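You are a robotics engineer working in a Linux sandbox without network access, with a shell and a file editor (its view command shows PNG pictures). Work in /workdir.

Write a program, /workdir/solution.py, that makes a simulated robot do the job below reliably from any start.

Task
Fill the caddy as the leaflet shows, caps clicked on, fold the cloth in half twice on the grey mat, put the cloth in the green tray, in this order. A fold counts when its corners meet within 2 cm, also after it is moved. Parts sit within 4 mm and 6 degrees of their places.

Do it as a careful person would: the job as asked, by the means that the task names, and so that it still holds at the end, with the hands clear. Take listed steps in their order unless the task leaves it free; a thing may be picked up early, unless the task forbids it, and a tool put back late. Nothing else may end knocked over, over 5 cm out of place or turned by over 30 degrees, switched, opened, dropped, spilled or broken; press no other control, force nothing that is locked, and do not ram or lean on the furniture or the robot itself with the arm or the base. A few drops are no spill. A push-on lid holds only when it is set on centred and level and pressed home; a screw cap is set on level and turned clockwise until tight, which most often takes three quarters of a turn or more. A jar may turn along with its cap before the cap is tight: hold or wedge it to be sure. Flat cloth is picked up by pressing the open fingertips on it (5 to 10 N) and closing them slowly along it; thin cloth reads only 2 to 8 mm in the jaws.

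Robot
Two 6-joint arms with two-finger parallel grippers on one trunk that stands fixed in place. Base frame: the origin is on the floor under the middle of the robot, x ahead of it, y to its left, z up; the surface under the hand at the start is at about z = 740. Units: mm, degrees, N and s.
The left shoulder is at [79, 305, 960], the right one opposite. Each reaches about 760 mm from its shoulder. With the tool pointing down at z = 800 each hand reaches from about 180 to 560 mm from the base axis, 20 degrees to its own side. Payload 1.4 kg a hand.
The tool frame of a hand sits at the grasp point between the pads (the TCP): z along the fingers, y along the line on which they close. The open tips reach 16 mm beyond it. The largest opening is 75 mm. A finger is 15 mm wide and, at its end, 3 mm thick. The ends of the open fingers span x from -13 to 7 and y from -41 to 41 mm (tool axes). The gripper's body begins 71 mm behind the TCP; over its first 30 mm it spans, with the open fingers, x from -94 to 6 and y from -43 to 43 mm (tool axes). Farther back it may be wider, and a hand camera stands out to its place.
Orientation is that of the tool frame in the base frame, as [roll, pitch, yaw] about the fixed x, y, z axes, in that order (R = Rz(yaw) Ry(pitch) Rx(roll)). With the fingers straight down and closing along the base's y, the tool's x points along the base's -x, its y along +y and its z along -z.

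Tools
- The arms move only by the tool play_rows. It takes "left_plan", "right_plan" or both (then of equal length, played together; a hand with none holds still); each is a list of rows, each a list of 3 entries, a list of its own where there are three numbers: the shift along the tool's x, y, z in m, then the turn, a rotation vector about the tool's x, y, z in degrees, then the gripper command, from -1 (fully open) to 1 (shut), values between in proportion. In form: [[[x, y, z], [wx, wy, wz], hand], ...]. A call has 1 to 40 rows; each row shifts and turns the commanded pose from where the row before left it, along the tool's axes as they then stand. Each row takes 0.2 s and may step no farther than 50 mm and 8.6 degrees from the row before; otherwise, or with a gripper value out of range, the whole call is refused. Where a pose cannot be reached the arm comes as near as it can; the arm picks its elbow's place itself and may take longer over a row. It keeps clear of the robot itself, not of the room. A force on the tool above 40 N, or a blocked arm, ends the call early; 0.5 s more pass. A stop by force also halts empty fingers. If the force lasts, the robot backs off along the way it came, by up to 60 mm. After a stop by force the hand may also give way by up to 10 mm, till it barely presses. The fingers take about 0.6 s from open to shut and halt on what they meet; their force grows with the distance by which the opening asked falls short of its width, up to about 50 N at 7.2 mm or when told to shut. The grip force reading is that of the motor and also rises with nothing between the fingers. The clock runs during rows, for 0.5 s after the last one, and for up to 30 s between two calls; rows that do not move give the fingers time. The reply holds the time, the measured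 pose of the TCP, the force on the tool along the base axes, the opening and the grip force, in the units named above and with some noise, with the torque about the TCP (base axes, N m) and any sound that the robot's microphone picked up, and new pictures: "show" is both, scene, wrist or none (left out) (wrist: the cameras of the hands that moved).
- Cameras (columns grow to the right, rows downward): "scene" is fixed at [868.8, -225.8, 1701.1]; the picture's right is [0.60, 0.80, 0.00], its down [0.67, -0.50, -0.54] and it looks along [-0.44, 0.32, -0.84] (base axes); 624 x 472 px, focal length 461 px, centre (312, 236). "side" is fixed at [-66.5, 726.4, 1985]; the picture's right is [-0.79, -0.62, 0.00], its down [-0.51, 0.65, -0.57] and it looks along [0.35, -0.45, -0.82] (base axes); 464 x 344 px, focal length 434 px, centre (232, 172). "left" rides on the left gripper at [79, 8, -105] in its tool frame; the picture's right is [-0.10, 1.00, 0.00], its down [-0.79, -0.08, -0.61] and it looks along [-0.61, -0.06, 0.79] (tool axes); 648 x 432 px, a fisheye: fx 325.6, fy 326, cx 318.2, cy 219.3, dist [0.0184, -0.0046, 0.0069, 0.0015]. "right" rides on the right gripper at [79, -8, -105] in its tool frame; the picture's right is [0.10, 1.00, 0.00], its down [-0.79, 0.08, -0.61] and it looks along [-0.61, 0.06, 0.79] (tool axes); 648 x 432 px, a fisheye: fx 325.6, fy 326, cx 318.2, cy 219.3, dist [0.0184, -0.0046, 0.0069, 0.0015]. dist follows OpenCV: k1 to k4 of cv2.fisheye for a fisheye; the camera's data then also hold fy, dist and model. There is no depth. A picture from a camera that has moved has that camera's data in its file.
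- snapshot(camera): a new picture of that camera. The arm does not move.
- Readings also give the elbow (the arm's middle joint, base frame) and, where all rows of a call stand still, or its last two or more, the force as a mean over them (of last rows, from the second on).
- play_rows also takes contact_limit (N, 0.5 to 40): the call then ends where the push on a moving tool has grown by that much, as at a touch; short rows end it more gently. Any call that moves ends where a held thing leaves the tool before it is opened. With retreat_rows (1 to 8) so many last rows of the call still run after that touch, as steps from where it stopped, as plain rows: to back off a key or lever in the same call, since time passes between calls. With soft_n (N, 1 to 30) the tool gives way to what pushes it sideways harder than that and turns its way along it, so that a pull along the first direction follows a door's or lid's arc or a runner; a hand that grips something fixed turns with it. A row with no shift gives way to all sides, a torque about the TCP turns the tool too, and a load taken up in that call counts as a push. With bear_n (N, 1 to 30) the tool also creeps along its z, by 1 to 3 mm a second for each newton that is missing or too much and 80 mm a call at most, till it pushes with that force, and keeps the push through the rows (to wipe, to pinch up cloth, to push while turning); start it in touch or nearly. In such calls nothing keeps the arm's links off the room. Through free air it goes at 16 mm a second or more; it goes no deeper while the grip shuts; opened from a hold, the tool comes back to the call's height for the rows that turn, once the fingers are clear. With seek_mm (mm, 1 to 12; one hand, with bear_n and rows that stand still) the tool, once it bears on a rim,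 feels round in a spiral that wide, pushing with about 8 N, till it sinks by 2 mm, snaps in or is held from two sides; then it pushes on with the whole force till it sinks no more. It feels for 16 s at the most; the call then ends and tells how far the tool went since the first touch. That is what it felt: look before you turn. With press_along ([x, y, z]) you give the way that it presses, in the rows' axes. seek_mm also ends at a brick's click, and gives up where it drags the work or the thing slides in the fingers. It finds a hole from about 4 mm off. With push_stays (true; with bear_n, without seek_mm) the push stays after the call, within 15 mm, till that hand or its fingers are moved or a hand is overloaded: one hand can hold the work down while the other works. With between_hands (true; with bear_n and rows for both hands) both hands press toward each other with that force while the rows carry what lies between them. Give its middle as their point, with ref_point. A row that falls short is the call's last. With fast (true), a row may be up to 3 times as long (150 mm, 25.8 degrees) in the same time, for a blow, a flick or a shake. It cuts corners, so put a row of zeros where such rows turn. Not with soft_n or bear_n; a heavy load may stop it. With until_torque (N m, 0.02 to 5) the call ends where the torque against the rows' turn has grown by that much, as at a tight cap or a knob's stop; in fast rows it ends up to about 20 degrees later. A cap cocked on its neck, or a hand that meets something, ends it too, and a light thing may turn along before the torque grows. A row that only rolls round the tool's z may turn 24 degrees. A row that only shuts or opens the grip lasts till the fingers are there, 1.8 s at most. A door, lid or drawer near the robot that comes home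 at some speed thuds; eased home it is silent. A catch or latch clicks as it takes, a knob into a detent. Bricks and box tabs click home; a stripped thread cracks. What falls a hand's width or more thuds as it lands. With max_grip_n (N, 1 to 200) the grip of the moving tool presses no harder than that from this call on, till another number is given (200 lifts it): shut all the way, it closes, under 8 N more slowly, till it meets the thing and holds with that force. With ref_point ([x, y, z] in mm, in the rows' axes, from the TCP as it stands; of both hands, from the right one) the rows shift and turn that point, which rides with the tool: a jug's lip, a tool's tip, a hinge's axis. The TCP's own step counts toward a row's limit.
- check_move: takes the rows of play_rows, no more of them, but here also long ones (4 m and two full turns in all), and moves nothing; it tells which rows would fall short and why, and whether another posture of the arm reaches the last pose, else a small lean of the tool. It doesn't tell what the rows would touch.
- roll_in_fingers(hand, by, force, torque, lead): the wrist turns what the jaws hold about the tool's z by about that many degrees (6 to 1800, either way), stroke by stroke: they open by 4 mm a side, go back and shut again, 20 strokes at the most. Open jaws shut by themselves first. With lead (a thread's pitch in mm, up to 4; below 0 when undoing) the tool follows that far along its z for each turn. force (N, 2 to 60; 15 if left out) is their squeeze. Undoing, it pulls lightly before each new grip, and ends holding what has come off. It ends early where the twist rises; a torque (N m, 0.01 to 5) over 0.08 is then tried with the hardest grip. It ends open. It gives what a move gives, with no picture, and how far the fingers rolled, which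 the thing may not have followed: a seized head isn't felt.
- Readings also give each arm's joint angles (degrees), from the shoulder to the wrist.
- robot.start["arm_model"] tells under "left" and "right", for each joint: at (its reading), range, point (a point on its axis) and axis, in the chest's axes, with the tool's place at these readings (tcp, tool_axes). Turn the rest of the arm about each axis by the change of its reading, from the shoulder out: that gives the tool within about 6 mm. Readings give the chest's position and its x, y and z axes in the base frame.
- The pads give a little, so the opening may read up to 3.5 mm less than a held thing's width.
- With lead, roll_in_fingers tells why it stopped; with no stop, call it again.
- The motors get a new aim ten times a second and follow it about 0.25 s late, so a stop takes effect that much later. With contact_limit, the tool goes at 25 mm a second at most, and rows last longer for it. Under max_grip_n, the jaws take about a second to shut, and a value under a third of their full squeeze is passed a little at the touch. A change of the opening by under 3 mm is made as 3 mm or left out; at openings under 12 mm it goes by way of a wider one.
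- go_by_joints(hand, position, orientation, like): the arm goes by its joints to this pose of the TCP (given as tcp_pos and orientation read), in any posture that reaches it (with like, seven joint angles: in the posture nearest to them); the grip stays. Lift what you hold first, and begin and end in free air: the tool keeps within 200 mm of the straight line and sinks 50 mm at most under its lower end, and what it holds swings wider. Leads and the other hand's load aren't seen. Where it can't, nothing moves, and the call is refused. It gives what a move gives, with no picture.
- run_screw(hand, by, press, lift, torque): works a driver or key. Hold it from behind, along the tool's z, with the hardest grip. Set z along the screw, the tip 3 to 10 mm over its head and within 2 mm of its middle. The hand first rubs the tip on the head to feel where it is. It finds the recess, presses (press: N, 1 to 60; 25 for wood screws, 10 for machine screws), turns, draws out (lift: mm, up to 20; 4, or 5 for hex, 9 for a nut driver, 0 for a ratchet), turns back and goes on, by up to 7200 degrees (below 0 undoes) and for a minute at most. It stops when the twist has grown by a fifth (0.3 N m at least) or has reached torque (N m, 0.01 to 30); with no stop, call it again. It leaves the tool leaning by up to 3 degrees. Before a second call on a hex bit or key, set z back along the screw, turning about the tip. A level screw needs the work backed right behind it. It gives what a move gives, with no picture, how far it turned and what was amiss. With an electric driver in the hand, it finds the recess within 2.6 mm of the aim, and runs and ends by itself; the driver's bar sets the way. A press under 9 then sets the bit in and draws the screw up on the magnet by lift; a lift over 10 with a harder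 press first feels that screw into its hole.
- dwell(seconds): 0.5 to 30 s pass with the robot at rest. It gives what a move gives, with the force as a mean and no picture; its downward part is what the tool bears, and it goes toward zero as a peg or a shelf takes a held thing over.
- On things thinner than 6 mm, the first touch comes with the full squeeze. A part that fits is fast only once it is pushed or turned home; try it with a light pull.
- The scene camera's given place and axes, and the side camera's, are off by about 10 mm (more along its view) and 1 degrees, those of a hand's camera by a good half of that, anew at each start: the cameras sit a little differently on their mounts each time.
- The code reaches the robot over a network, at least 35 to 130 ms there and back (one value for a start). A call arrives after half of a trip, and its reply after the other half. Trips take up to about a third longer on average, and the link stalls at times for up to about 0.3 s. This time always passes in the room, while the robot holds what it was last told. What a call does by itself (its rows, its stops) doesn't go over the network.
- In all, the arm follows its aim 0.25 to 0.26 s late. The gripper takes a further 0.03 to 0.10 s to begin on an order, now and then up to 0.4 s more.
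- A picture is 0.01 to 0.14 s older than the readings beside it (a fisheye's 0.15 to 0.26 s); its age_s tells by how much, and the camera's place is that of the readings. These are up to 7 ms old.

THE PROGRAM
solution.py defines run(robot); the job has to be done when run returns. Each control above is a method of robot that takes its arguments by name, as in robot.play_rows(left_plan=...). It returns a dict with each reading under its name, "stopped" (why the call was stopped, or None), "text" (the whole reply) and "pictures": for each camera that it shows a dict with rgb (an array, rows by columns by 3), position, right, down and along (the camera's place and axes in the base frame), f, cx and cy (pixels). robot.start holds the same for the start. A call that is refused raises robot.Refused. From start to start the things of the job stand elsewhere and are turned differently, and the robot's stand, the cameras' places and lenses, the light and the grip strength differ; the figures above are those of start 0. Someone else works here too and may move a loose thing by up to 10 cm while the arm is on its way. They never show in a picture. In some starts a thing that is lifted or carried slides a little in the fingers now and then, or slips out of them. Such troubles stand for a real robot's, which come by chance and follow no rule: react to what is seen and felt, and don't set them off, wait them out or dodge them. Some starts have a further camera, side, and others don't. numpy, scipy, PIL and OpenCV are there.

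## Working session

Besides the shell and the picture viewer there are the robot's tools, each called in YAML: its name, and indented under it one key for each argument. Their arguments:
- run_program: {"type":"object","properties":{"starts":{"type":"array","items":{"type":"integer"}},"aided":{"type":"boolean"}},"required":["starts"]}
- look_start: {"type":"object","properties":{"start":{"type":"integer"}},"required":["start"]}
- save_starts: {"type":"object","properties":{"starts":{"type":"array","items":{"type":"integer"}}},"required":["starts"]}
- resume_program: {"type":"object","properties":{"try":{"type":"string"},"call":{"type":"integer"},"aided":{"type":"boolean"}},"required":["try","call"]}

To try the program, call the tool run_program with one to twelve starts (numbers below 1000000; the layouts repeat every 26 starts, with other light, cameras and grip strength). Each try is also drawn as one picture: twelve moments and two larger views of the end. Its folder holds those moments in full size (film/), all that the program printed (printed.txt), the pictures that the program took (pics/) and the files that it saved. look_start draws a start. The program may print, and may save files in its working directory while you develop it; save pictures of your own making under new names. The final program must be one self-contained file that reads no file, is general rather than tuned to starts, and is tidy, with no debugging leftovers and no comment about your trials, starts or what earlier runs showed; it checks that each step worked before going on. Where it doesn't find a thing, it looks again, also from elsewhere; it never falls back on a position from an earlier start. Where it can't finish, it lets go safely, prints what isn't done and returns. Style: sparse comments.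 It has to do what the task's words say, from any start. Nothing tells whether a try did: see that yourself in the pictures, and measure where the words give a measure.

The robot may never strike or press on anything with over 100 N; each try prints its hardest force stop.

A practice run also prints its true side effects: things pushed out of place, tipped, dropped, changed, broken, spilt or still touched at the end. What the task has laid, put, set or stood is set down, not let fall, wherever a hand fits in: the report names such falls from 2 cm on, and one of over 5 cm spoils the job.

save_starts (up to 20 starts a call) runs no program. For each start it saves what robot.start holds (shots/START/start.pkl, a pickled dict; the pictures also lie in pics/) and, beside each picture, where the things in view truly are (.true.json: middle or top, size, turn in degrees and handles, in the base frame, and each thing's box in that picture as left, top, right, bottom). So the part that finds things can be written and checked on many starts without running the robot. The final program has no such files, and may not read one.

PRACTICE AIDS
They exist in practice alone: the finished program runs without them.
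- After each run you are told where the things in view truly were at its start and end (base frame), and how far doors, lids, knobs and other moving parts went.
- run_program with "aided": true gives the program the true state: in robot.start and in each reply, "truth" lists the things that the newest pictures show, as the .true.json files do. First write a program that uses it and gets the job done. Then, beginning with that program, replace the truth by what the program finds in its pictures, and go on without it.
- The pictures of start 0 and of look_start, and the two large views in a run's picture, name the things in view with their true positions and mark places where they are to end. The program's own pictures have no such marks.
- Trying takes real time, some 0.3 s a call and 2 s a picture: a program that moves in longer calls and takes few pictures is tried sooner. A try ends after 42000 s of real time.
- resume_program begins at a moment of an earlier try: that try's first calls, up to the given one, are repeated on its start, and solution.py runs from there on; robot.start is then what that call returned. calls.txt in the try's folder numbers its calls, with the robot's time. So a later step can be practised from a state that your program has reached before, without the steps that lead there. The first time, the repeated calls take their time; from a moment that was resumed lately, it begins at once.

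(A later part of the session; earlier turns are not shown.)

```bash
cd /workdir && ./cm.sh 034 035 036
```

```text
VARIANT 0
   right ['-14/740.5 53/743.9', '6/740.8 50/743.1', '30/741.3 51/742.8', '44/742.4 47/742.6'] opening 3.4
k3 429,148,3 366,60,58 367,60,56 433,157,1 top 64 0.33 d 10 2 121 130
tip [357.   51.9 787.2]
k5 432,152,3 429,101,28 431,101,27 433,157,1 top 30 0.27 d 5 2 57 62
tip [415.5 102.  755.6]
open 432,152,3 424,128,24 435,108,21 433,157,1 top 26 0.27 d 5 23 33 53
comb 433,151,3 418,155,7 433,122,11 433,157,1 top 23 0.27 d 6 36 16 36
tilt ((9), (-27))
up 433,151,3 418,155,7 433,122,11 433,157,1 top 23 0.27 d 6 36 16 36
end 433,151,3 418,155,7 433,122,11 433,157,1 top 23 0.27 d 6 36 16 36
checkpoint 135 fold2
VARIANT 1
   halt stopped in row 6 (right hand): the held  19.0
   right ['-15/740.9 40/743.7', '5/740.6 40/742.8', '11/744.7 30/745.3', '29/742.7 32/742.9'] opening 3.1
k3 434,140,3 357,69,50 362,73,44 436,148,1 top 66 0.29 d 8 9 115 114
tip [346.4  60.5 787.7]
k5 434,141,3 430,113,21 437,114,17 436,148,1 top 34 0.25 d 8 8 34 38
tip [412.8 114.2 753.9]
open 435,141,3 426,129,25 436,126,13 436,148,1 top 25 0.25 d 7 16 27 25
comb 435,141,3 412,175,1 428,152,3 436,148,1 top 23 0.28 d 7 28 41 9
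tilt ((9), (-27))
up 435,141,3 412,175,1 428,152,3 436,148,1 top 23 0.28 d 7 28 41 9
end 435,141,3 412,175,1 428,152,3 436,148,1 top 23 0.28 d 7 28 41 9
checkpoint 135 fold2
VARIANT 2
   right ['-14/740.6 53/743.8', '7/740.6 52/743.0', '31/741.3 51/742.8', '54/742.8 57/743.1'] opening 2.8
k3 429,149,3 345,44,63 375,67,63 433,157,1 top 81 0.35 d 9 38 147 124
tip [356.8  53.  788.5]
k5 430,152,3 400,105,49 436,107,58 433,157,1 top 65 0.27 d 6 37 72 76
tip [413.9 107.4 777.4]
open 430,151,3 410,165,17 455,129,6 433,157,1 top 24 0.29 d 7 59 28 36
comb 430,151,2 411,168,17 455,130,6 433,157,1 top 21 0.3 d 7 59 30 35
tilt ((6), (-24))
up 431,151,3 410,170,14 455,130,7 433,157,1 top 21 0.3 d 7 61 30 35
end 431,151,3 410,170,14 455,130,7 433,157,1 top 21 0.3 d 7 61 30 35
checkpoint 136 fold2
```

View /workdir/tmp/a.png

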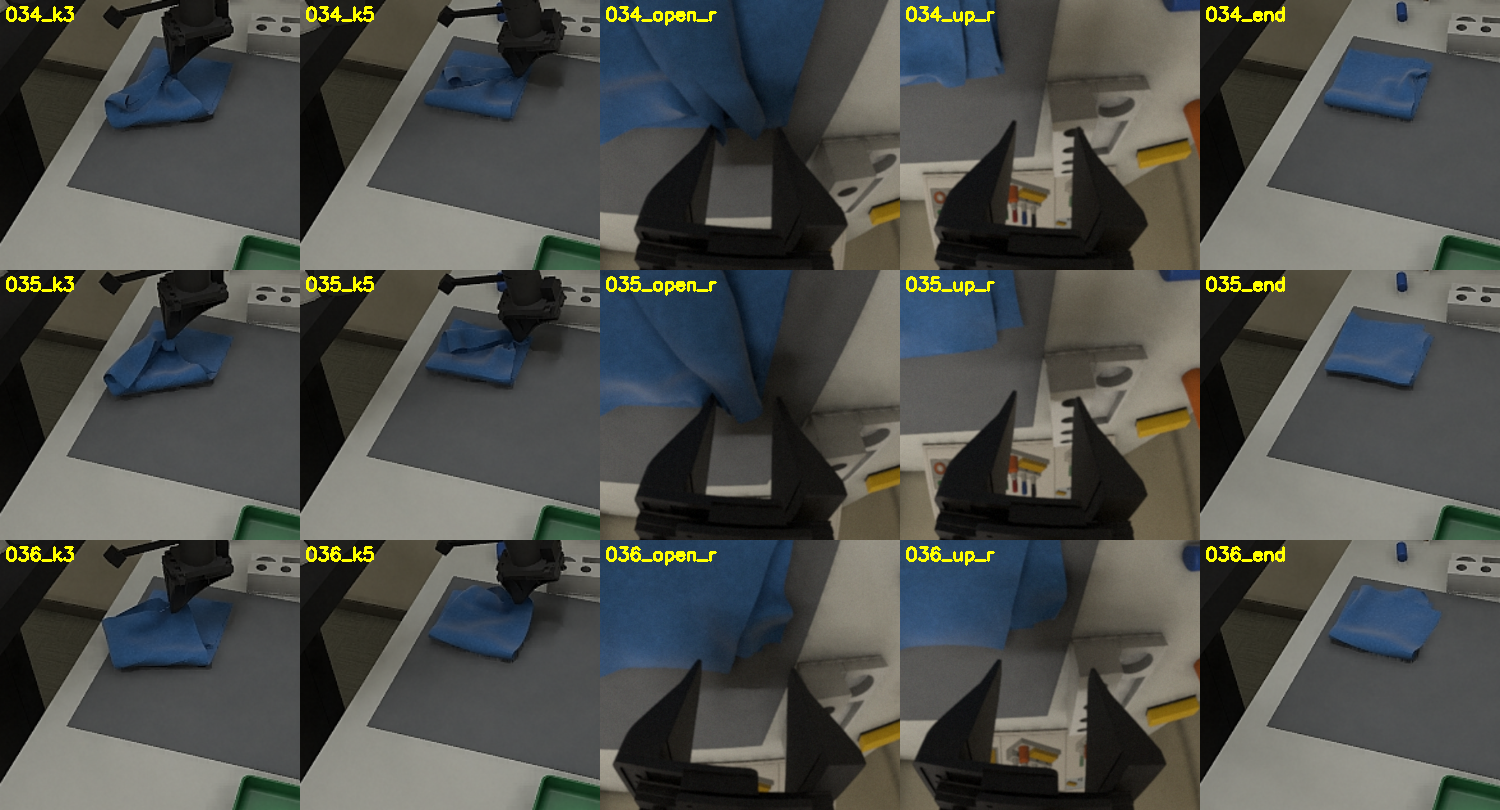

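```bash
cd /workdir
cat > dev/cl10.py <<'EOF'
def run(robot):
    robot = Rec(robot); b = restore(Lab2, robot)
    try:
        P = {**dict(h=45, out=12, force=5, side=1, up=70, back=130), **variant(eval(open('/workdir/tmp/variants').read()))}
        b.setup(); a = b.right; b.tell('start')
        V = b.tour(b.left, b.corners().mean(0) - [70, 70, 0], 2, 60); b.park(b.left); x, y, _ = b.mat.p
        O = cloth_outline(V, Map(x - 260, x + 260, y - 260, y + 260, 2), MAT + 8); Q = corners_of(O); log('quad', Q.round().tolist())
        Q = Q[np.argsort(Q[:, 1])]; F = level(Q[:2].mean(0)); v = unit(level(Q[0] - Q[1], 0)); v *= np.sign(v[0]); u = np.cross(UP, v)
        R = aim(bearing(v), 0); b.scoop(a, F, u, R, P['h'], P['out'], P['force'], P['side'], 4.); p = b.tip(a); b.peek('grip', [a])
        tv = b.tray.pose.R[:, np.abs(b.tray.pose.R[0, :2]).argmax()]; tv = tv * np.sign(tv[0]); tu = np.cross(UP, tv); c = level(b.tray.pose.p, 744) - 8 * tv; R2 = aim(bearing(tv), 0)
        end = c - 50 * tu
        for k, (spot, Rk) in enumerate(((p + 30 * UP - 5 * u, R), (p + P['up'] * UP - 60 * u, R), (end + P['back'] * tu + (P['up'] + 10) * UP, R2), (end + 50 * tu + 60 * UP, R2), (end + 14 * UP, R2))):
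            b.carry({a: b.reach(a, spot, Rk, tu)})
            if k in (1, 2, 4): b.shot('k%d' % k); log(b.tilt, b.tip(a), a.opening)
        b.grip([a], 40); b.tell('open'); b.carry({a: b.reach(a, b.tip(a) + 60 * UP, R2, tu)}); b.peek('up', [a]); b.park(a); b.shot('end')
    except Exception: print(traceback.format_exc()[-300:])
EOF
echo "[dict(up=70), dict(up=175,back=125)]" > tmp/variants; sed -i 's/im\[120:330,130:365\]/im[120:440,130:470]/' cm.sh
echo 0 > tmp/variant; python3 build.py cl cm cl10
```

```text
(no output)
```

resume_program:
  try: "035_start3"
  call: 135
  aided: true

```text
start 3: the program crashed; ended at 256 s after 0 calls; force stops 0; side effects: none; picture: runs/037_start3/film.png
truly, at the start (base frame, mm): marker caddy middle [557.0, 248.0, 763.0], turned -171.0 degrees; black marker middle [373.0, 397.0, 755.0], turned -90.0 degrees; blue marker middle [373.0, 485.0, 755.0], turned -90.0 degrees; red marker middle [373.0, 355.0, 755.0], turned -90.0 degrees; green marker middle [373.0, 441.0, 755.0], turned -90.0 degrees; board eraser middle [669.0, 444.0, 755.0], turned 115.0 degrees; board spray bottle middle [512.0, 400.0, 798.0], turned -144.0 degrees; black marker cap middle [531.0, 483.0, 750.0], turned 92.0 degrees; blue marker cap middle [363.0, 272.0, 750.0], turned -70.0 degrees; red marker cap middle [464.0, 522.0, 750.0], turned -166.0 degrees; green marker cap middle [273.0, 469.0, 750.0], turned 80.0 degrees; cloth middle [473.0, -29.0, 744.0], its own corners [[293.0, 92.0, 743.0], [351.0, -208.0, 743.0], [652.0, -145.0, 743.0], [598.0, 139.0, 743.0]], 99% lying open; grey mat top [484.0, -5.0, 742.0], turned -90.0 degrees; tray top [680.0, -327.0, 744.0], turned -90.0 degrees
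truly, at the end (base frame, mm): marker caddy middle [557.0, 248.0, 763.0], turned -171.0 degrees; black marker middle [373.0, 397.0, 755.0], turned -90.0 degrees; blue marker middle [373.0, 485.0, 755.0], turned -90.0 degrees; red marker middle [373.0, 355.0, 755.0], turned -90.0 degrees; green marker middle [373.0, 441.0, 755.0], turned -90.0 degrees; board eraser middle [669.0, 444.0, 755.0], turned 115.0 degrees; board spray bottle middle [512.0, 400.0, 798.0], turned -144.0 degrees; black marker cap middle [531.0, 483.0, 750.0], turned 92.0 degrees; blue marker cap middle [363.0, 272.0, 750.0], turned -70.0 degrees; red marker cap middle [464.0, 522.0, 750.0], turned -166.0 degrees; green marker cap middle [273.0, 469.0, 750.0], turned 80.0 degrees; cloth middle [388.0, 72.0, 747.0], its own corners [[463.0, 132.0, 745.0], [440.0, 166.0, 743.0], [456.0, 143.0, 745.0], [464.0, 139.0, 743.0]], 28% lying open; grey mat top [484.0, -5.0, 742.0], turned -90.0 degrees; tray top [680.0, -327.0, 744.0], turned -90.0 degrees
Traceback (most recent call last):
  File "solution.py", line 1296, in run
    robot = Rec(robot); b = restore(Lab2, robot)
                            ~~~~~~~^^^^^^^^^^^^^
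  File "solution.py", line 1172, in restore
    b = cls.__new__(cls); b.__dict__.update(best[2]); robot.n = int(os.path.basename(best[1]).split('_')[1]); log('restored', best[1], best[0])
                                            ~~~~^^^
TypeError: 'NoneType' object is not subscriptable
```

```bash
cd /workdir && ./cm.sh 037; head -3 runs/037*/out.txt; tail -3 runs/035*/calls.txt | cut -c1-200
```

```text
133 248.0 s play_rows
134 255.8 s play_rows
135 255.9 s snapshotcat: 'runs/037_*/out.txt': No such file or directory
Traceback (most recent call last):
  File "<stdin>", line 9, in <module>
  File "/workdir/mont.py", line 5, in mont
    h=max(i.shape[0] for i in ims); w=max(i.shape[1] for i in ims)
ValueError: max() iterable argument is empty
head: cannot open 'runs/037*/out.txt' for reading: No such file or directory
```

```bash
cd /workdir && ls runs/035*/ck* && python3 - <<'EOF'
s=open('dev/rec.py').read()
s=s.replace("""for f in sorted(glob.glob('/workdir/runs/*/ck_*_%s.pkl' % st['clock'])):""","""for f in sorted(glob.glob('/workdir/runs/*/ck_*.pkl')):
        if abs(float(f[:-4].split('_')[-1]) - st['clock']) > .45: continue""")
s=s.replace("miss = sum(np.abs(a.q - joints_of(st, a.side)).max() for a in d['arms'])","miss = sum(np.abs(a.q - joints_of(st, a.side)).max() for a in d['arms']) + abs(float(f[:-4].split('_')[-1]) - st['clock']) - 9 * (os.path.exists('/workdir/tmp/from') and '/' + open('/workdir/tmp/from').read().strip() in f)")
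open('dev/rec.py','w').write(s)
EOF
echo 035 > tmp/from; echo 0 > tmp/variant; python3 build.py cl cm cl10
```

```text
runs/035_start3/ck_135_fold2_255.8.pkl
```

resume_program:
  try: "035_start3"
  call: 135
  aided: true

```text
start 3: the program ran to its end; ended at 312 s after 31 calls; force stops 0; side effects: none; picture: runs/038_start3/film.png
truly, at the start (base frame, mm): marker caddy middle [557.0, 248.0, 763.0], turned -171.0 degrees; black marker middle [373.0, 397.0, 755.0], turned -90.0 degrees; blue marker middle [373.0, 485.0, 755.0], turned -90.0 degrees; red marker middle [373.0, 355.0, 755.0], turned -90.0 degrees; green marker middle [373.0, 441.0, 755.0], turned -90.0 degrees; board eraser middle [669.0, 444.0, 755.0], turned 115.0 degrees; board spray bottle middle [512.0, 400.0, 798.0], turned -144.0 degrees; black marker cap middle [531.0, 483.0, 750.0], turned 92.0 degrees; blue marker cap middle [363.0, 272.0, 750.0], turned -70.0 degrees; red marker cap middle [464.0, 522.0, 750.0], turned -166.0 degrees; green marker cap middle [273.0, 469.0, 750.0], turned 80.0 degrees; cloth middle [473.0, -29.0, 744.0], its own corners [[293.0, 92.0, 743.0], [351.0, -208.0, 743.0], [652.0, -145.0, 743.0], [598.0, 139.0, 743.0]], 99% lying open; grey mat top [484.0, -5.0, 742.0], turned -90.0 degrees; tray top [680.0, -327.0, 744.0], turned -90.0 degrees
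truly, at the end (base frame, mm): marker caddy middle [557.0, 248.0, 763.0], turned -171.0 degrees; black marker middle [373.0, 397.0, 755.0], turned -90.0 degrees; blue marker middle [373.0, 485.0, 755.0], turned -90.0 degrees; red marker middle [373.0, 355.0, 755.0], turned -90.0 degrees; green marker middle [373.0, 441.0, 755.0], turned -90.0 degrees; board eraser middle [669.0, 444.0, 755.0], turned 115.0 degrees; board spray bottle middle [512.0, 400.0, 798.0], turned -144.0 degrees; black marker cap middle [531.0, 483.0, 750.0], turned 92.0 degrees; blue marker cap middle [363.0, 272.0, 750.0], turned -70.0 degrees; red marker cap middle [464.0, 522.0, 750.0], turned -166.0 degrees; green marker cap middle [273.0, 469.0, 750.0], turned 80.0 degrees; cloth middle [692.0, -317.0, 750.0], its own corners [[777.0, -289.0, 766.0], [776.0, -259.0, 753.0], [777.0, -296.0, 769.0], [777.0, -276.0, 766.0]], 26% lying open; grey mat top [484.0, -5.0, 742.0], turned -90.0 degrees; tray top [680.0, -327.0, 744.0], turned -90.0 degrees
```

```bash
cd /workdir && ./cm.sh 038; head -1 runs/038*/out.txt
```

```text
VARIANT 0
start 435,141,3 412,175,1 428,152,3 436,148,1 top 23 0.28 d 7 28 41 9
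quad [[290.0, 0.0], [446.0, 10.0], [406.0, 170.0], [282.0, 152.0]]
   halt stopped in row 6 (right hand): the held  17.4
   right ['-13/740.8 44/744.1', '6/741.5 43/744.0', '16/747.4 33/748.3', '26/744.2 29/744.4'] opening 3.1
grip 436,141,3 411,171,1 432,140,5 437,147,1 top 42 0.25 d 6 38 39 9
k1 449,49,2 429,83,1 448,53,6 449,61,1 top 108 0.2 d 12 36 39 9
((0), (0)) [365.  -26.9 813.5] 3.1
k2 759,-204,20 752,-175,6 757,-195,48 761,-198,5 top 132 0.18 d 16 47 33 43
((12), (-30)) [ 641.3 -236.6  820.3] 3.1
k4 749,-280,24 748,-251,12 749,-289,25 749,-267,23 top 72 0.23 d 13 40 31 22
((0), (-30)) [ 643.3 -358.1  755.4] 3.1
open 749,-280,24 748,-250,11 749,-287,27 749,-267,24 top 43 0.26 d 13 40 33 20
up 749,-280,24 748,-250,11 749,-287,27 749,-267,24 top 43 0.26 d 13 40 33 20
end 749,-280,24 748,-250,11 749,-287,27 749,-267,24 top 43 0.26 d 13 40 33 20
restored /workdir/runs/035_start3/ck_135_fold2_255.8.pkl -8.679902938137719
```

View /workdir/tmp/a.png

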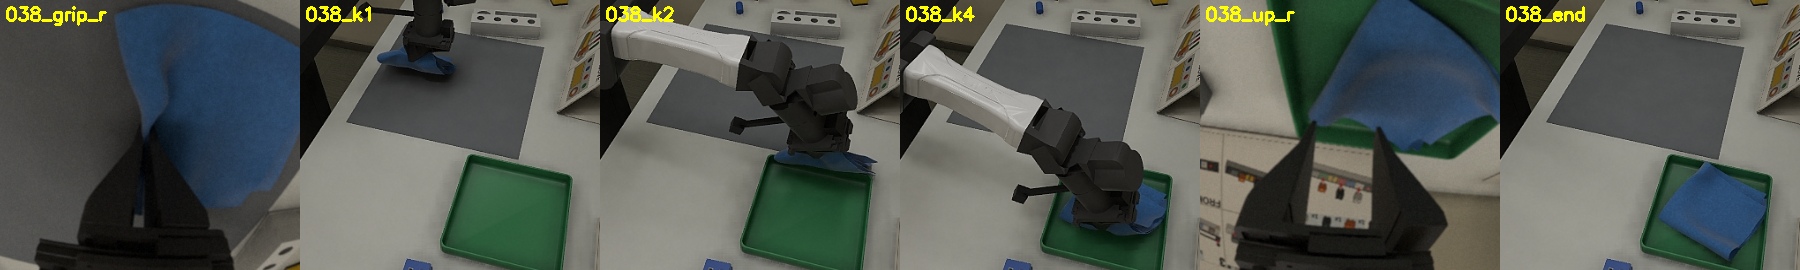

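```bash
cd /workdir
python3 - <<'EOF'
s=open('dev/cm.py').read()
a=s.index("        push = -force * UP"); b=s.index("        self.play({arm: np.linspace(arm.order, arm.q, 4)")
s=s[:a]+'''        tr = []
        for s in range(stages + 1):
            f = self.fingers(arm, way); tr.append('%.0f/%.1f %.0f/%.1f' % ((f[0] - edge) @ way, f[0, 2], (f[1] - edge) @ way, f[1, 2]))
            if s == stages: break
            target = w * (1 - (s + 1) / stages); d = max(arm.opening - target, 0)
            dq = np.r_[np.linalg.solve(arm.levers(tip)[:, :3], way * d / 4), 0, 0, 0]
            try: self.play({arm: [self.bearing_on(arm, -force * UP + side * way, tip) + dq]})
            except Halted as e: log('   halt A', str(e)[:40], arm.opening)
            try: self.play({arm: [arm.order] * rows}, np.linspace(arm.grip, jaw(target), rows + 1)[1:])
            except Halted as e: log('   halt B', str(e)[:40], arm.opening)
'''+s[b:]
s=s.replace("side=3., lean=4., stages=3, rows=4","side=3., lean=4., stages=3, rows=3")
open('dev/cm.py','w').write(s)
s=open('dev/cl9.py').read()
s=s.replace("b.release([a], u, {a: R}, P['width'], P['comb'], P['rise'])","b.release([a], u, {a: R}, P['width'], P['comb'], P['rise'], P.get('lead', 1))")
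open('dev/cl9.py','w').write(s)
EOF
cat > tmp/variants <<'EOF'
[dict(h=45,path=[(-192,-15,25,15,0),(-137,-80,50,50,0),(-107,-100,50,60,0),(-50,-70,45,35,0),(-12,-20,30,10,0),(-2,6,18,0,0),(-16,4,55,0,0)],shots=(6,),rise=0,comb=10,width=60,lead=0),
 dict(h=45,path=[(-192,-15,25,15,0),(-137,-80,50,50,0),(-107,-100,50,60,0),(-50,-70,45,35,0),(-12,-20,30,10,0),(-2,6,18,0,0),(-16,4,55,0,0)],shots=(6,),rise=0,comb=30,width=30,lead=1),
 dict(h=34,path=[(-203,-15,25,15,0),(-145,-85,50,50,0),(-115,-105,50,60,0),(-55,-75,45,35,0),(-14,-22,30,10,0),(-2,6,18,0,0),(-8,4,35,0,0)],shots=(6,),rise=0,comb=10,width=50,lead=0)]
EOF
echo 017 > tmp/from; echo 0 > tmp/variant; sed -i 's/im\[120:440,130:470\]/im[130:260,170:314]/' cm.sh; python3 build.py cl cm cl9 && python3 mock.py 017_start3 110 60
```

```text
70,148,1 top 16 0.99 d 309 308 306 289
checkpoint 142 fold2
```

resume_program:
  try: "017_start3"
  call: 110
  aided: true

```text
start 3: the program ran to its end; ended at 258 s after 28 calls; force stops 0; side effects: none; picture: runs/039_start3/film.png
truly, at the start (base frame, mm): marker caddy middle [557.0, 248.0, 763.0], turned -171.0 degrees; black marker middle [373.0, 397.0, 755.0], turned -90.0 degrees; blue marker middle [373.0, 485.0, 755.0], turned -90.0 degrees; red marker middle [373.0, 355.0, 755.0], turned -90.0 degrees; green marker middle [373.0, 441.0, 755.0], turned -90.0 degrees; board eraser middle [669.0, 444.0, 755.0], turned 115.0 degrees; board spray bottle middle [512.0, 400.0, 798.0], turned -144.0 degrees; black marker cap middle [531.0, 483.0, 750.0], turned 92.0 degrees; blue marker cap middle [363.0, 272.0, 750.0], turned -70.0 degrees; red marker cap middle [464.0, 522.0, 750.0], turned -166.0 degrees; green marker cap middle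 [273.0, 469.0, 750.0], turned 80.0 degrees; cloth middle [473.0, -29.0, 744.0], its own corners [[293.0, 92.0, 743.0], [351.0, -208.0, 743.0], [652.0, -145.0, 743.0], [598.0, 139.0, 743.0]], 99% lying open; grey mat top [484.0, -5.0, 742.0], turned -90.0 degrees; tray top [680.0, -327.0, 744.0], turned -90.0 degrees
truly, at the end (base frame, mm): marker caddy middle [557.0, 248.0, 763.0], turned -171.0 degrees; black marker middle [373.0, 397.0, 755.0], turned -90.0 degrees; blue marker middle [373.0, 485.0, 755.0], turned -90.0 degrees; red marker middle [373.0, 355.0, 755.0], turned -90.0 degrees; green marker middle [373.0, 441.0, 755.0], turned -90.0 degrees; board eraser middle [669.0, 444.0, 755.0], turned 115.0 degrees; board spray bottle middle [512.0, 400.0, 798.0], turned -144.0 degrees; black marker cap middle [531.0, 483.0, 750.0], turned 92.0 degrees; blue marker cap middle [363.0, 272.0, 750.0], turned -70.0 degrees; red marker cap middle [464.0, 522.0, 750.0], turned -166.0 degrees; green marker cap middle [273.0, 469.0, 750.0], turned 80.0 degrees; cloth middle [401.0, 72.0, 749.0], its own corners [[459.0, 137.0, 745.0], [475.0, 145.0, 759.0], [488.0, 126.0, 756.0], [461.0, 147.0, 743.0]], 27% lying open; grey mat top [484.0, -5.0, 742.0], turned -90.0 degrees; tray top [680.0, -327.0, 744.0], turned -90.0 degrees
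```

resume_program:
  try: "017_start3"
  call: 110
  aided: true

```text
start 3: the program ran to its end; ended at 263 s after 28 calls; force stops 0; side effects: none; picture: runs/040_start3/film.png
truly, at the start (base frame, mm): marker caddy middle [557.0, 248.0, 763.0], turned -171.0 degrees; black marker middle [373.0, 397.0, 755.0], turned -90.0 degrees; blue marker middle [373.0, 485.0, 755.0], turned -90.0 degrees; red marker middle [373.0, 355.0, 755.0], turned -90.0 degrees; green marker middle [373.0, 441.0, 755.0], turned -90.0 degrees; board eraser middle [669.0, 444.0, 755.0], turned 115.0 degrees; board spray bottle middle [512.0, 400.0, 798.0], turned -144.0 degrees; black marker cap middle [531.0, 483.0, 750.0], turned 92.0 degrees; blue marker cap middle [363.0, 272.0, 750.0], turned -70.0 degrees; red marker cap middle [464.0, 522.0, 750.0], turned -166.0 degrees; green marker cap middle [273.0, 469.0, 750.0], turned 80.0 degrees; cloth middle [473.0, -29.0, 744.0], its own corners [[293.0, 92.0, 743.0], [351.0, -208.0, 743.0], [652.0, -145.0, 743.0], [598.0, 139.0, 743.0]], 99% lying open; grey mat top [484.0, -5.0, 742.0], turned -90.0 degrees; tray top [680.0, -327.0, 744.0], turned -90.0 degrees
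truly, at the end (base frame, mm): marker caddy middle [557.0, 248.0, 763.0], turned -171.0 degrees; black marker middle [373.0, 397.0, 755.0], turned -90.0 degrees; blue marker middle [373.0, 485.0, 755.0], turned -90.0 degrees; red marker middle [373.0, 355.0, 755.0], turned -90.0 degrees; green marker middle [373.0, 441.0, 755.0], turned -90.0 degrees; board eraser middle [669.0, 444.0, 755.0], turned 115.0 degrees; board spray bottle middle [512.0, 400.0, 798.0], turned -144.0 degrees; black marker cap middle [531.0, 483.0, 750.0], turned 92.0 degrees; blue marker cap middle [363.0, 272.0, 750.0], turned -70.0 degrees; red marker cap middle [464.0, 522.0, 750.0], turned -166.0 degrees; green marker cap middle [273.0, 469.0, 750.0], turned 80.0 degrees; cloth middle [396.0, 66.0, 747.0], its own corners [[469.0, 132.0, 744.0], [468.0, 143.0, 756.0], [477.0, 103.0, 747.0], [461.0, 148.0, 743.0]], 27% lying open; grey mat top [484.0, -5.0, 742.0], turned -90.0 degrees; tray top [680.0, -327.0, 744.0], turned -90.0 degrees
```

resume_program:
  try: "017_start3"
  call: 110
  aided: true

```text
start 3: the program ran to its end; ended at 261 s after 28 calls; force stops 0; side effects: none; picture: runs/041_start3/film.png
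truly, at the start (base frame, mm): marker caddy middle [557.0, 248.0, 763.0], turned -171.0 degrees; black marker middle [373.0, 397.0, 755.0], turned -90.0 degrees; blue marker middle [373.0, 485.0, 755.0], turned -90.0 degrees; red marker middle [373.0, 355.0, 755.0], turned -90.0 degrees; green marker middle [373.0, 441.0, 755.0], turned -90.0 degrees; board eraser middle [669.0, 444.0, 755.0], turned 115.0 degrees; board spray bottle middle [512.0, 400.0, 798.0], turned -144.0 degrees; black marker cap middle [531.0, 483.0, 750.0], turned 92.0 degrees; blue marker cap middle [363.0, 272.0, 750.0], turned -70.0 degrees; red marker cap middle [464.0, 522.0, 750.0], turned -166.0 degrees; green marker cap middle [273.0, 469.0, 750.0], turned 80.0 degrees; cloth middle [473.0, -29.0, 744.0], its own corners [[293.0, 92.0, 743.0], [351.0, -208.0, 743.0], [652.0, -145.0, 743.0], [598.0, 139.0, 743.0]], 99% lying open; grey mat top [484.0, -5.0, 742.0], turned -90.0 degrees; tray top [680.0, -327.0, 744.0], turned -90.0 degrees
truly, at the end (base frame, mm): marker caddy middle [557.0, 248.0, 763.0], turned -171.0 degrees; black marker middle [373.0, 397.0, 755.0], turned -90.0 degrees; blue marker middle [373.0, 485.0, 755.0], turned -90.0 degrees; red marker middle [373.0, 355.0, 755.0], turned -90.0 degrees; green marker middle [373.0, 441.0, 755.0], turned -90.0 degrees; board eraser middle [669.0, 444.0, 755.0], turned 115.0 degrees; board spray bottle middle [512.0, 400.0, 798.0], turned -144.0 degrees; black marker cap middle [531.0, 483.0, 750.0], turned 92.0 degrees; blue marker cap middle [363.0, 272.0, 750.0], turned -70.0 degrees; red marker cap middle [464.0, 522.0, 750.0], turned -166.0 degrees; green marker cap middle [273.0, 469.0, 750.0], turned 80.0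 degrees; cloth middle [409.0, 34.0, 749.0], its own corners [[481.0, 125.0, 743.0], [469.0, 125.0, 759.0], [475.0, -113.0, 743.0], [461.0, 148.0, 743.0]], 36% lying open; grey mat top [484.0, -5.0, 742.0], turned -90.0 degrees; tray top [680.0, -327.0, 744.0], turned -90.0 degrees
```

```bash
cd /workdir && ./cm.sh 039 040 041 | grep -v -E '^(up|tilt|checkp|comb)'
```

```text
VARIANT 0
   right ['-15/740.7 42/744.0', '2/740.8 41/743.1', '21/741.4 40/742.8', '38/742.5 41/742.8'] opening 3.1
k6 431,146,3 437,94,66 434,94,68 433,156,1 top 79 0.26 d 10 4 82 91
tip [419.4  93.3 798.3]
open 431,146,3 447,154,17 460,135,14 433,156,1 top 39 0.27 d 10 23 23 37
end 431,146,3 447,154,17 460,135,14 433,156,1 top 39 0.27 d 10 23 23 37
VARIANT 1
   halt A stopped in row 1 (right hand): the held  37.8
   right ['-15/740.5 43/743.6', '3/740.9 41/743.3', '11/743.7 29/744.7', '22/742.5 27/742.8'] opening 4.5
k6 440,141,2 431,95,61 437,83,56 433,157,1 top 77 0.26 d 17 14 75 92
tip [419.9  94.5 798.8]
open 441,141,2 440,152,14 449,112,5 433,157,1 top 29 0.27 d 18 42 16 48
end 441,141,2 440,152,14 449,112,5 433,157,1 top 29 0.27 d 18 42 16 48
VARIANT 2
   halt B stopped in row 1 (right hand): the held  10.1
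   right ['-15/740.6 31/743.3', '1/740.9 31/743.0', '10/742.0 24/743.0', '7/746.3 17/746.8'] opening 3.1
k6 453,134,1 425,109,48 447,-104,1 433,157,1 top 48 0.36 d 30 219 60 261
tip [418.5 109.8 774.8]
open 453,134,1 441,134,17 447,-104,1 433,157,1 top 40 0.36 d 30 239 20 261
end 453,134,1 441,134,17 447,-104,1 433,157,1 top 40 0.36 d 30 239 20 261
```

View /workdir/tmp/a.png

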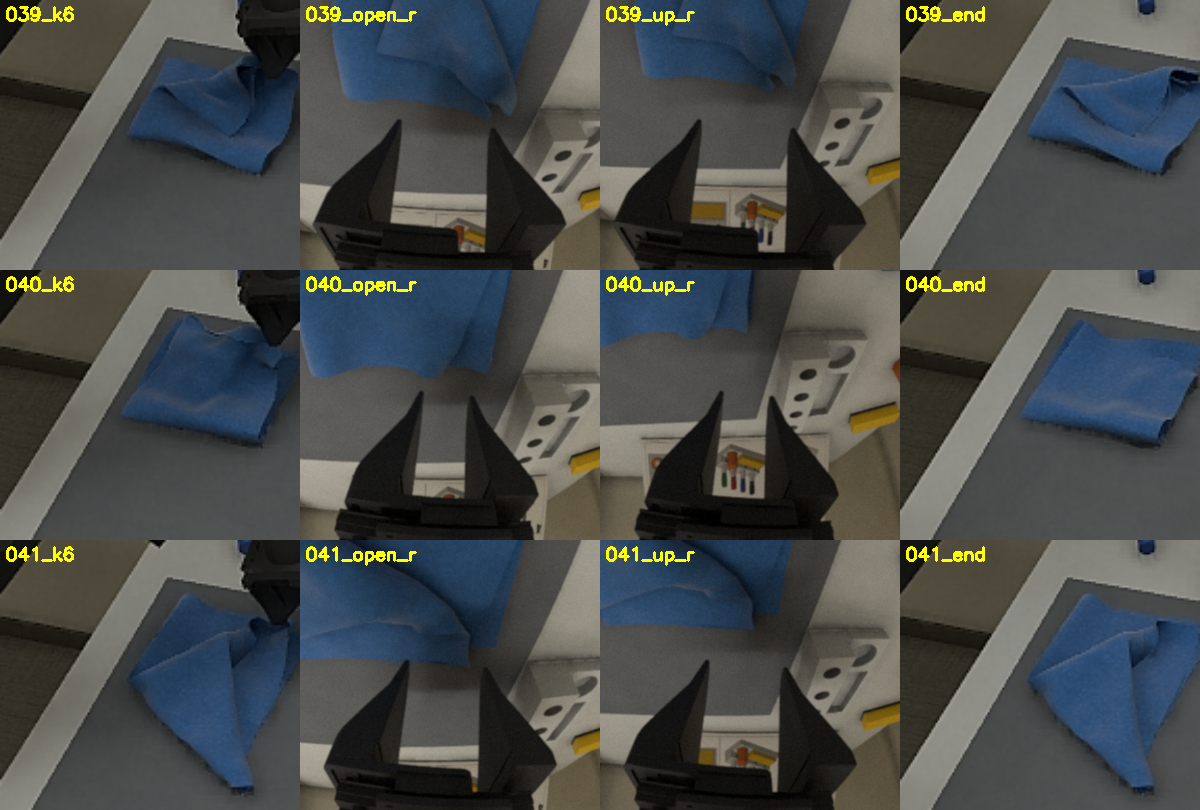

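```bash
cd /workdir
cat >> dev/cm.py <<'EOF'
    def touch(self, arm, spot, R, force, width=0):
        tip = fingertip(R)
        self.travel(arm, arm.joints(touching(spot + 40 * UP, R))); self.grip([arm], width)
        self.glide(arm, touching(spot + 12 * UP, R)); self.settle(arm, spot + 10 * UP, tip, 1.2)
        self.nudge(arm, -10 * UP, tip, free=False)
        self.play({arm: np.linspace(arm.order, self.bearing_on(arm, -force * UP, tip), 4)[1:]}); return tip
    def spread(self, arm, spot, way, R, force=5, side=2., width=72, stages=3):
        tip = self.touch(arm, spot, R, force, 6); tr = []
        for s in range(stages + 1):
            f = self.fingers(arm, way); tr.append('%.0f/%.1f %.0f/%.1f' % ((f[0] - spot) @ way, f[0, 2], (f[1] - spot) @ way, f[1, 2]))
            if s == stages: break
            target = width * (s + 1) / stages; t = np.arange(5) / 4
            dq = np.r_[np.linalg.solve(arm.levers(tip)[:, :3], way * (target - arm.opening) / 2), 0, 0, 0]
            self.play({arm: self.bearing_on(arm, -force * UP + side * way, tip) + np.outer(t, dq)}, arm.grip + t * (jaw(target) - arm.grip))
        self.play({arm: np.linspace(arm.order, arm.q, 4)[1:]}); arm.lead[:] = 0; log('  spread', tr)
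        self.carry({arm: self.reach(arm, self.tip(arm) + 45 * UP, R, way)})
    def gaze(self, arm, spot, az, down, dist, tag):
        ray = np.cos(np.radians(down)) * heading(az) - np.sin(np.radians(down)) * UP; best = None
        for roll in range(-180, 180, 15):
            x = unit(np.cross(ray, UP)); cam = Pose(spot - dist * ray, np.c_[x, np.cross(ray, x), ray] @ rot(2, roll) @ rot(0, -14))
            q = arm.joints(cam * arm.mount.inv())
            if slack(q) > 4:
                g = gap(self.obstacles(arm) + self.other(arm).solids(), arm.balls(q, 75), 60)
                if g > 25 and (best is None or abs(roll) < best[0]): best = abs(roll), q
        if best is None: log('no gaze', tag); return
        self.travel(arm, best[1]); self.grip([arm], 75); v = self.look(arm); cv2.imwrite('g_%03d_%s.png' % (self.robot.n, tag), v.rgb[..., ::-1])
        self.gazes = getattr(self, 'gazes', []) + [(tag, v, self.corners())]; return v
EOF
cat > dev/cl11.py <<'EOF'
def run(robot):
    robot = Rec(robot); b = restore(Lab2, robot)
    try:
        b.setup(); b.tell('start'); B = level(b.corners()[[0, 3]].mean(0)); u = heading(90); v = heading(0)
        for phase in 'ab':
            for az, down in ((-90, 50), (0, 55), (-45, 50), (-90, 80)): b.gaze(b.left, B - 15 * u - 15 * v, az, down, 170, '%s_%d_%d' % (phase, az, down))
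            if phase == 'a':
                R = aim(0, 0); b.spread(b.left, B - 85 * u - 18 * v + 4 * UP, u, R); b.tell('ironed')
        b.park(b.left); b.shot('end'); dump(b.gazes, 'gazes.pkl')
    except Exception: print(traceback.format_exc()[-300:])
EOF
echo 034 > tmp/from; python3 build.py cl cm cl11 && python3 mock.py 034_start3 135 400
```

```text
stored /workdir/runs/034_start3/ck_135_fold2_257.0.pkl -8.690251973323642
start 265,101,1 323,-199,1 624,-136,1 570,148,1 top 16 0.99 d 309 308 306 289
  spread ['3/730.0 9/730.1', '22/711.7 46/714.1', '39/693.2 86/700.8', '54/674.4 124/689.4']
ironed 265,101,1 323,-199,1 624,-136,1 570,148,1 top 16 0.99 d 309 308 306 289
end 265,101,1 323,-199,1 624,-136,1 570,148,1 top 16 0.99 d 309 308 306 289
```

resume_program:
  try: "034_start3"
  call: 135
  aided: true

```text
start 3: the program ran to its end; ended at 326 s after 40 calls; force stops 0; side effects: none; picture: runs/042_start3/film.png
truly, at the start (base frame, mm): marker caddy middle [557.0, 248.0, 763.0], turned -171.0 degrees; black marker middle [373.0, 397.0, 755.0], turned -90.0 degrees; blue marker middle [373.0, 485.0, 755.0], turned -90.0 degrees; red marker middle [373.0, 355.0, 755.0], turned -90.0 degrees; green marker middle [373.0, 441.0, 755.0], turned -90.0 degrees; board eraser middle [669.0, 444.0, 755.0], turned 115.0 degrees; board spray bottle middle [512.0, 400.0, 798.0], turned -144.0 degrees; black marker cap middle [531.0, 483.0, 750.0], turned 92.0 degrees; blue marker cap middle [363.0, 272.0, 750.0], turned -70.0 degrees; red marker cap middle [464.0, 522.0, 750.0], turned -166.0 degrees; green marker cap middle [273.0, 469.0, 750.0], turned 80.0 degrees; cloth middle [473.0, -29.0, 744.0], its own corners [[293.0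, 92.0, 743.0], [351.0, -208.0, 743.0], [652.0, -145.0, 743.0], [598.0, 139.0, 743.0]], 99% lying open; grey mat top [484.0, -5.0, 742.0], turned -90.0 degrees; tray top [680.0, -327.0, 744.0], turned -90.0 degrees
truly, at the end (base frame, mm): marker caddy middle [557.0, 248.0, 763.0], turned -171.0 degrees; black marker middle [373.0, 397.0, 755.0], turned -90.0 degrees; blue marker middle [373.0, 485.0, 755.0], turned -90.0 degrees; red marker middle [373.0, 355.0, 755.0], turned -90.0 degrees; green marker middle [373.0, 441.0, 755.0], turned -90.0 degrees; board eraser middle [669.0, 444.0, 755.0], turned 115.0 degrees; board spray bottle middle [512.0, 400.0, 798.0], turned -144.0 degrees; black marker cap middle [531.0, 483.0, 750.0], turned 92.0 degrees; blue marker cap middle [363.0, 272.0, 750.0], turned -70.0 degrees; red marker cap middle [464.0, 522.0, 750.0], turned -166.0 degrees; green marker cap middle [273.0, 469.0, 750.0], turned 80.0 degrees; cloth middle [388.0, 67.0, 746.0], its own corners [[461.0, 142.0, 745.0], [446.0, 147.0, 749.0], [454.0, 128.0, 751.0], [461.0, 148.0, 743.0]], 27% lying open; grey mat top [484.0, -5.0, 742.0], turned -90.0 degrees; tray top [680.0, -327.0, 744.0], turned -90.0 degrees
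```

```bash
cd /workdir && cat runs/042*/out.txt; python3 show.py 4 1.5 170,40,490,300 'runs/042*/g_*.png'
```

```text
restored /workdir/runs/034_start3/ck_135_fold2_257.0.pkl -8.690251973323642
start 433,151,3 418,155,7 433,122,11 433,157,1 top 23 0.27 d 6 36 16 36
  spread ['-4/745.9 2/745.9', '-4/746.0 20/746.3', '-5/745.7 43/746.7', '-4/745.4 67/747.0']
ironed 433,151,3 418,156,7 426,137,9 433,157,1 top 22 0.27 d 6 21 16 23
end 433,151,3 418,156,7 426,137,9 433,157,1 top 22 0.27 d 6 21 16 23
```

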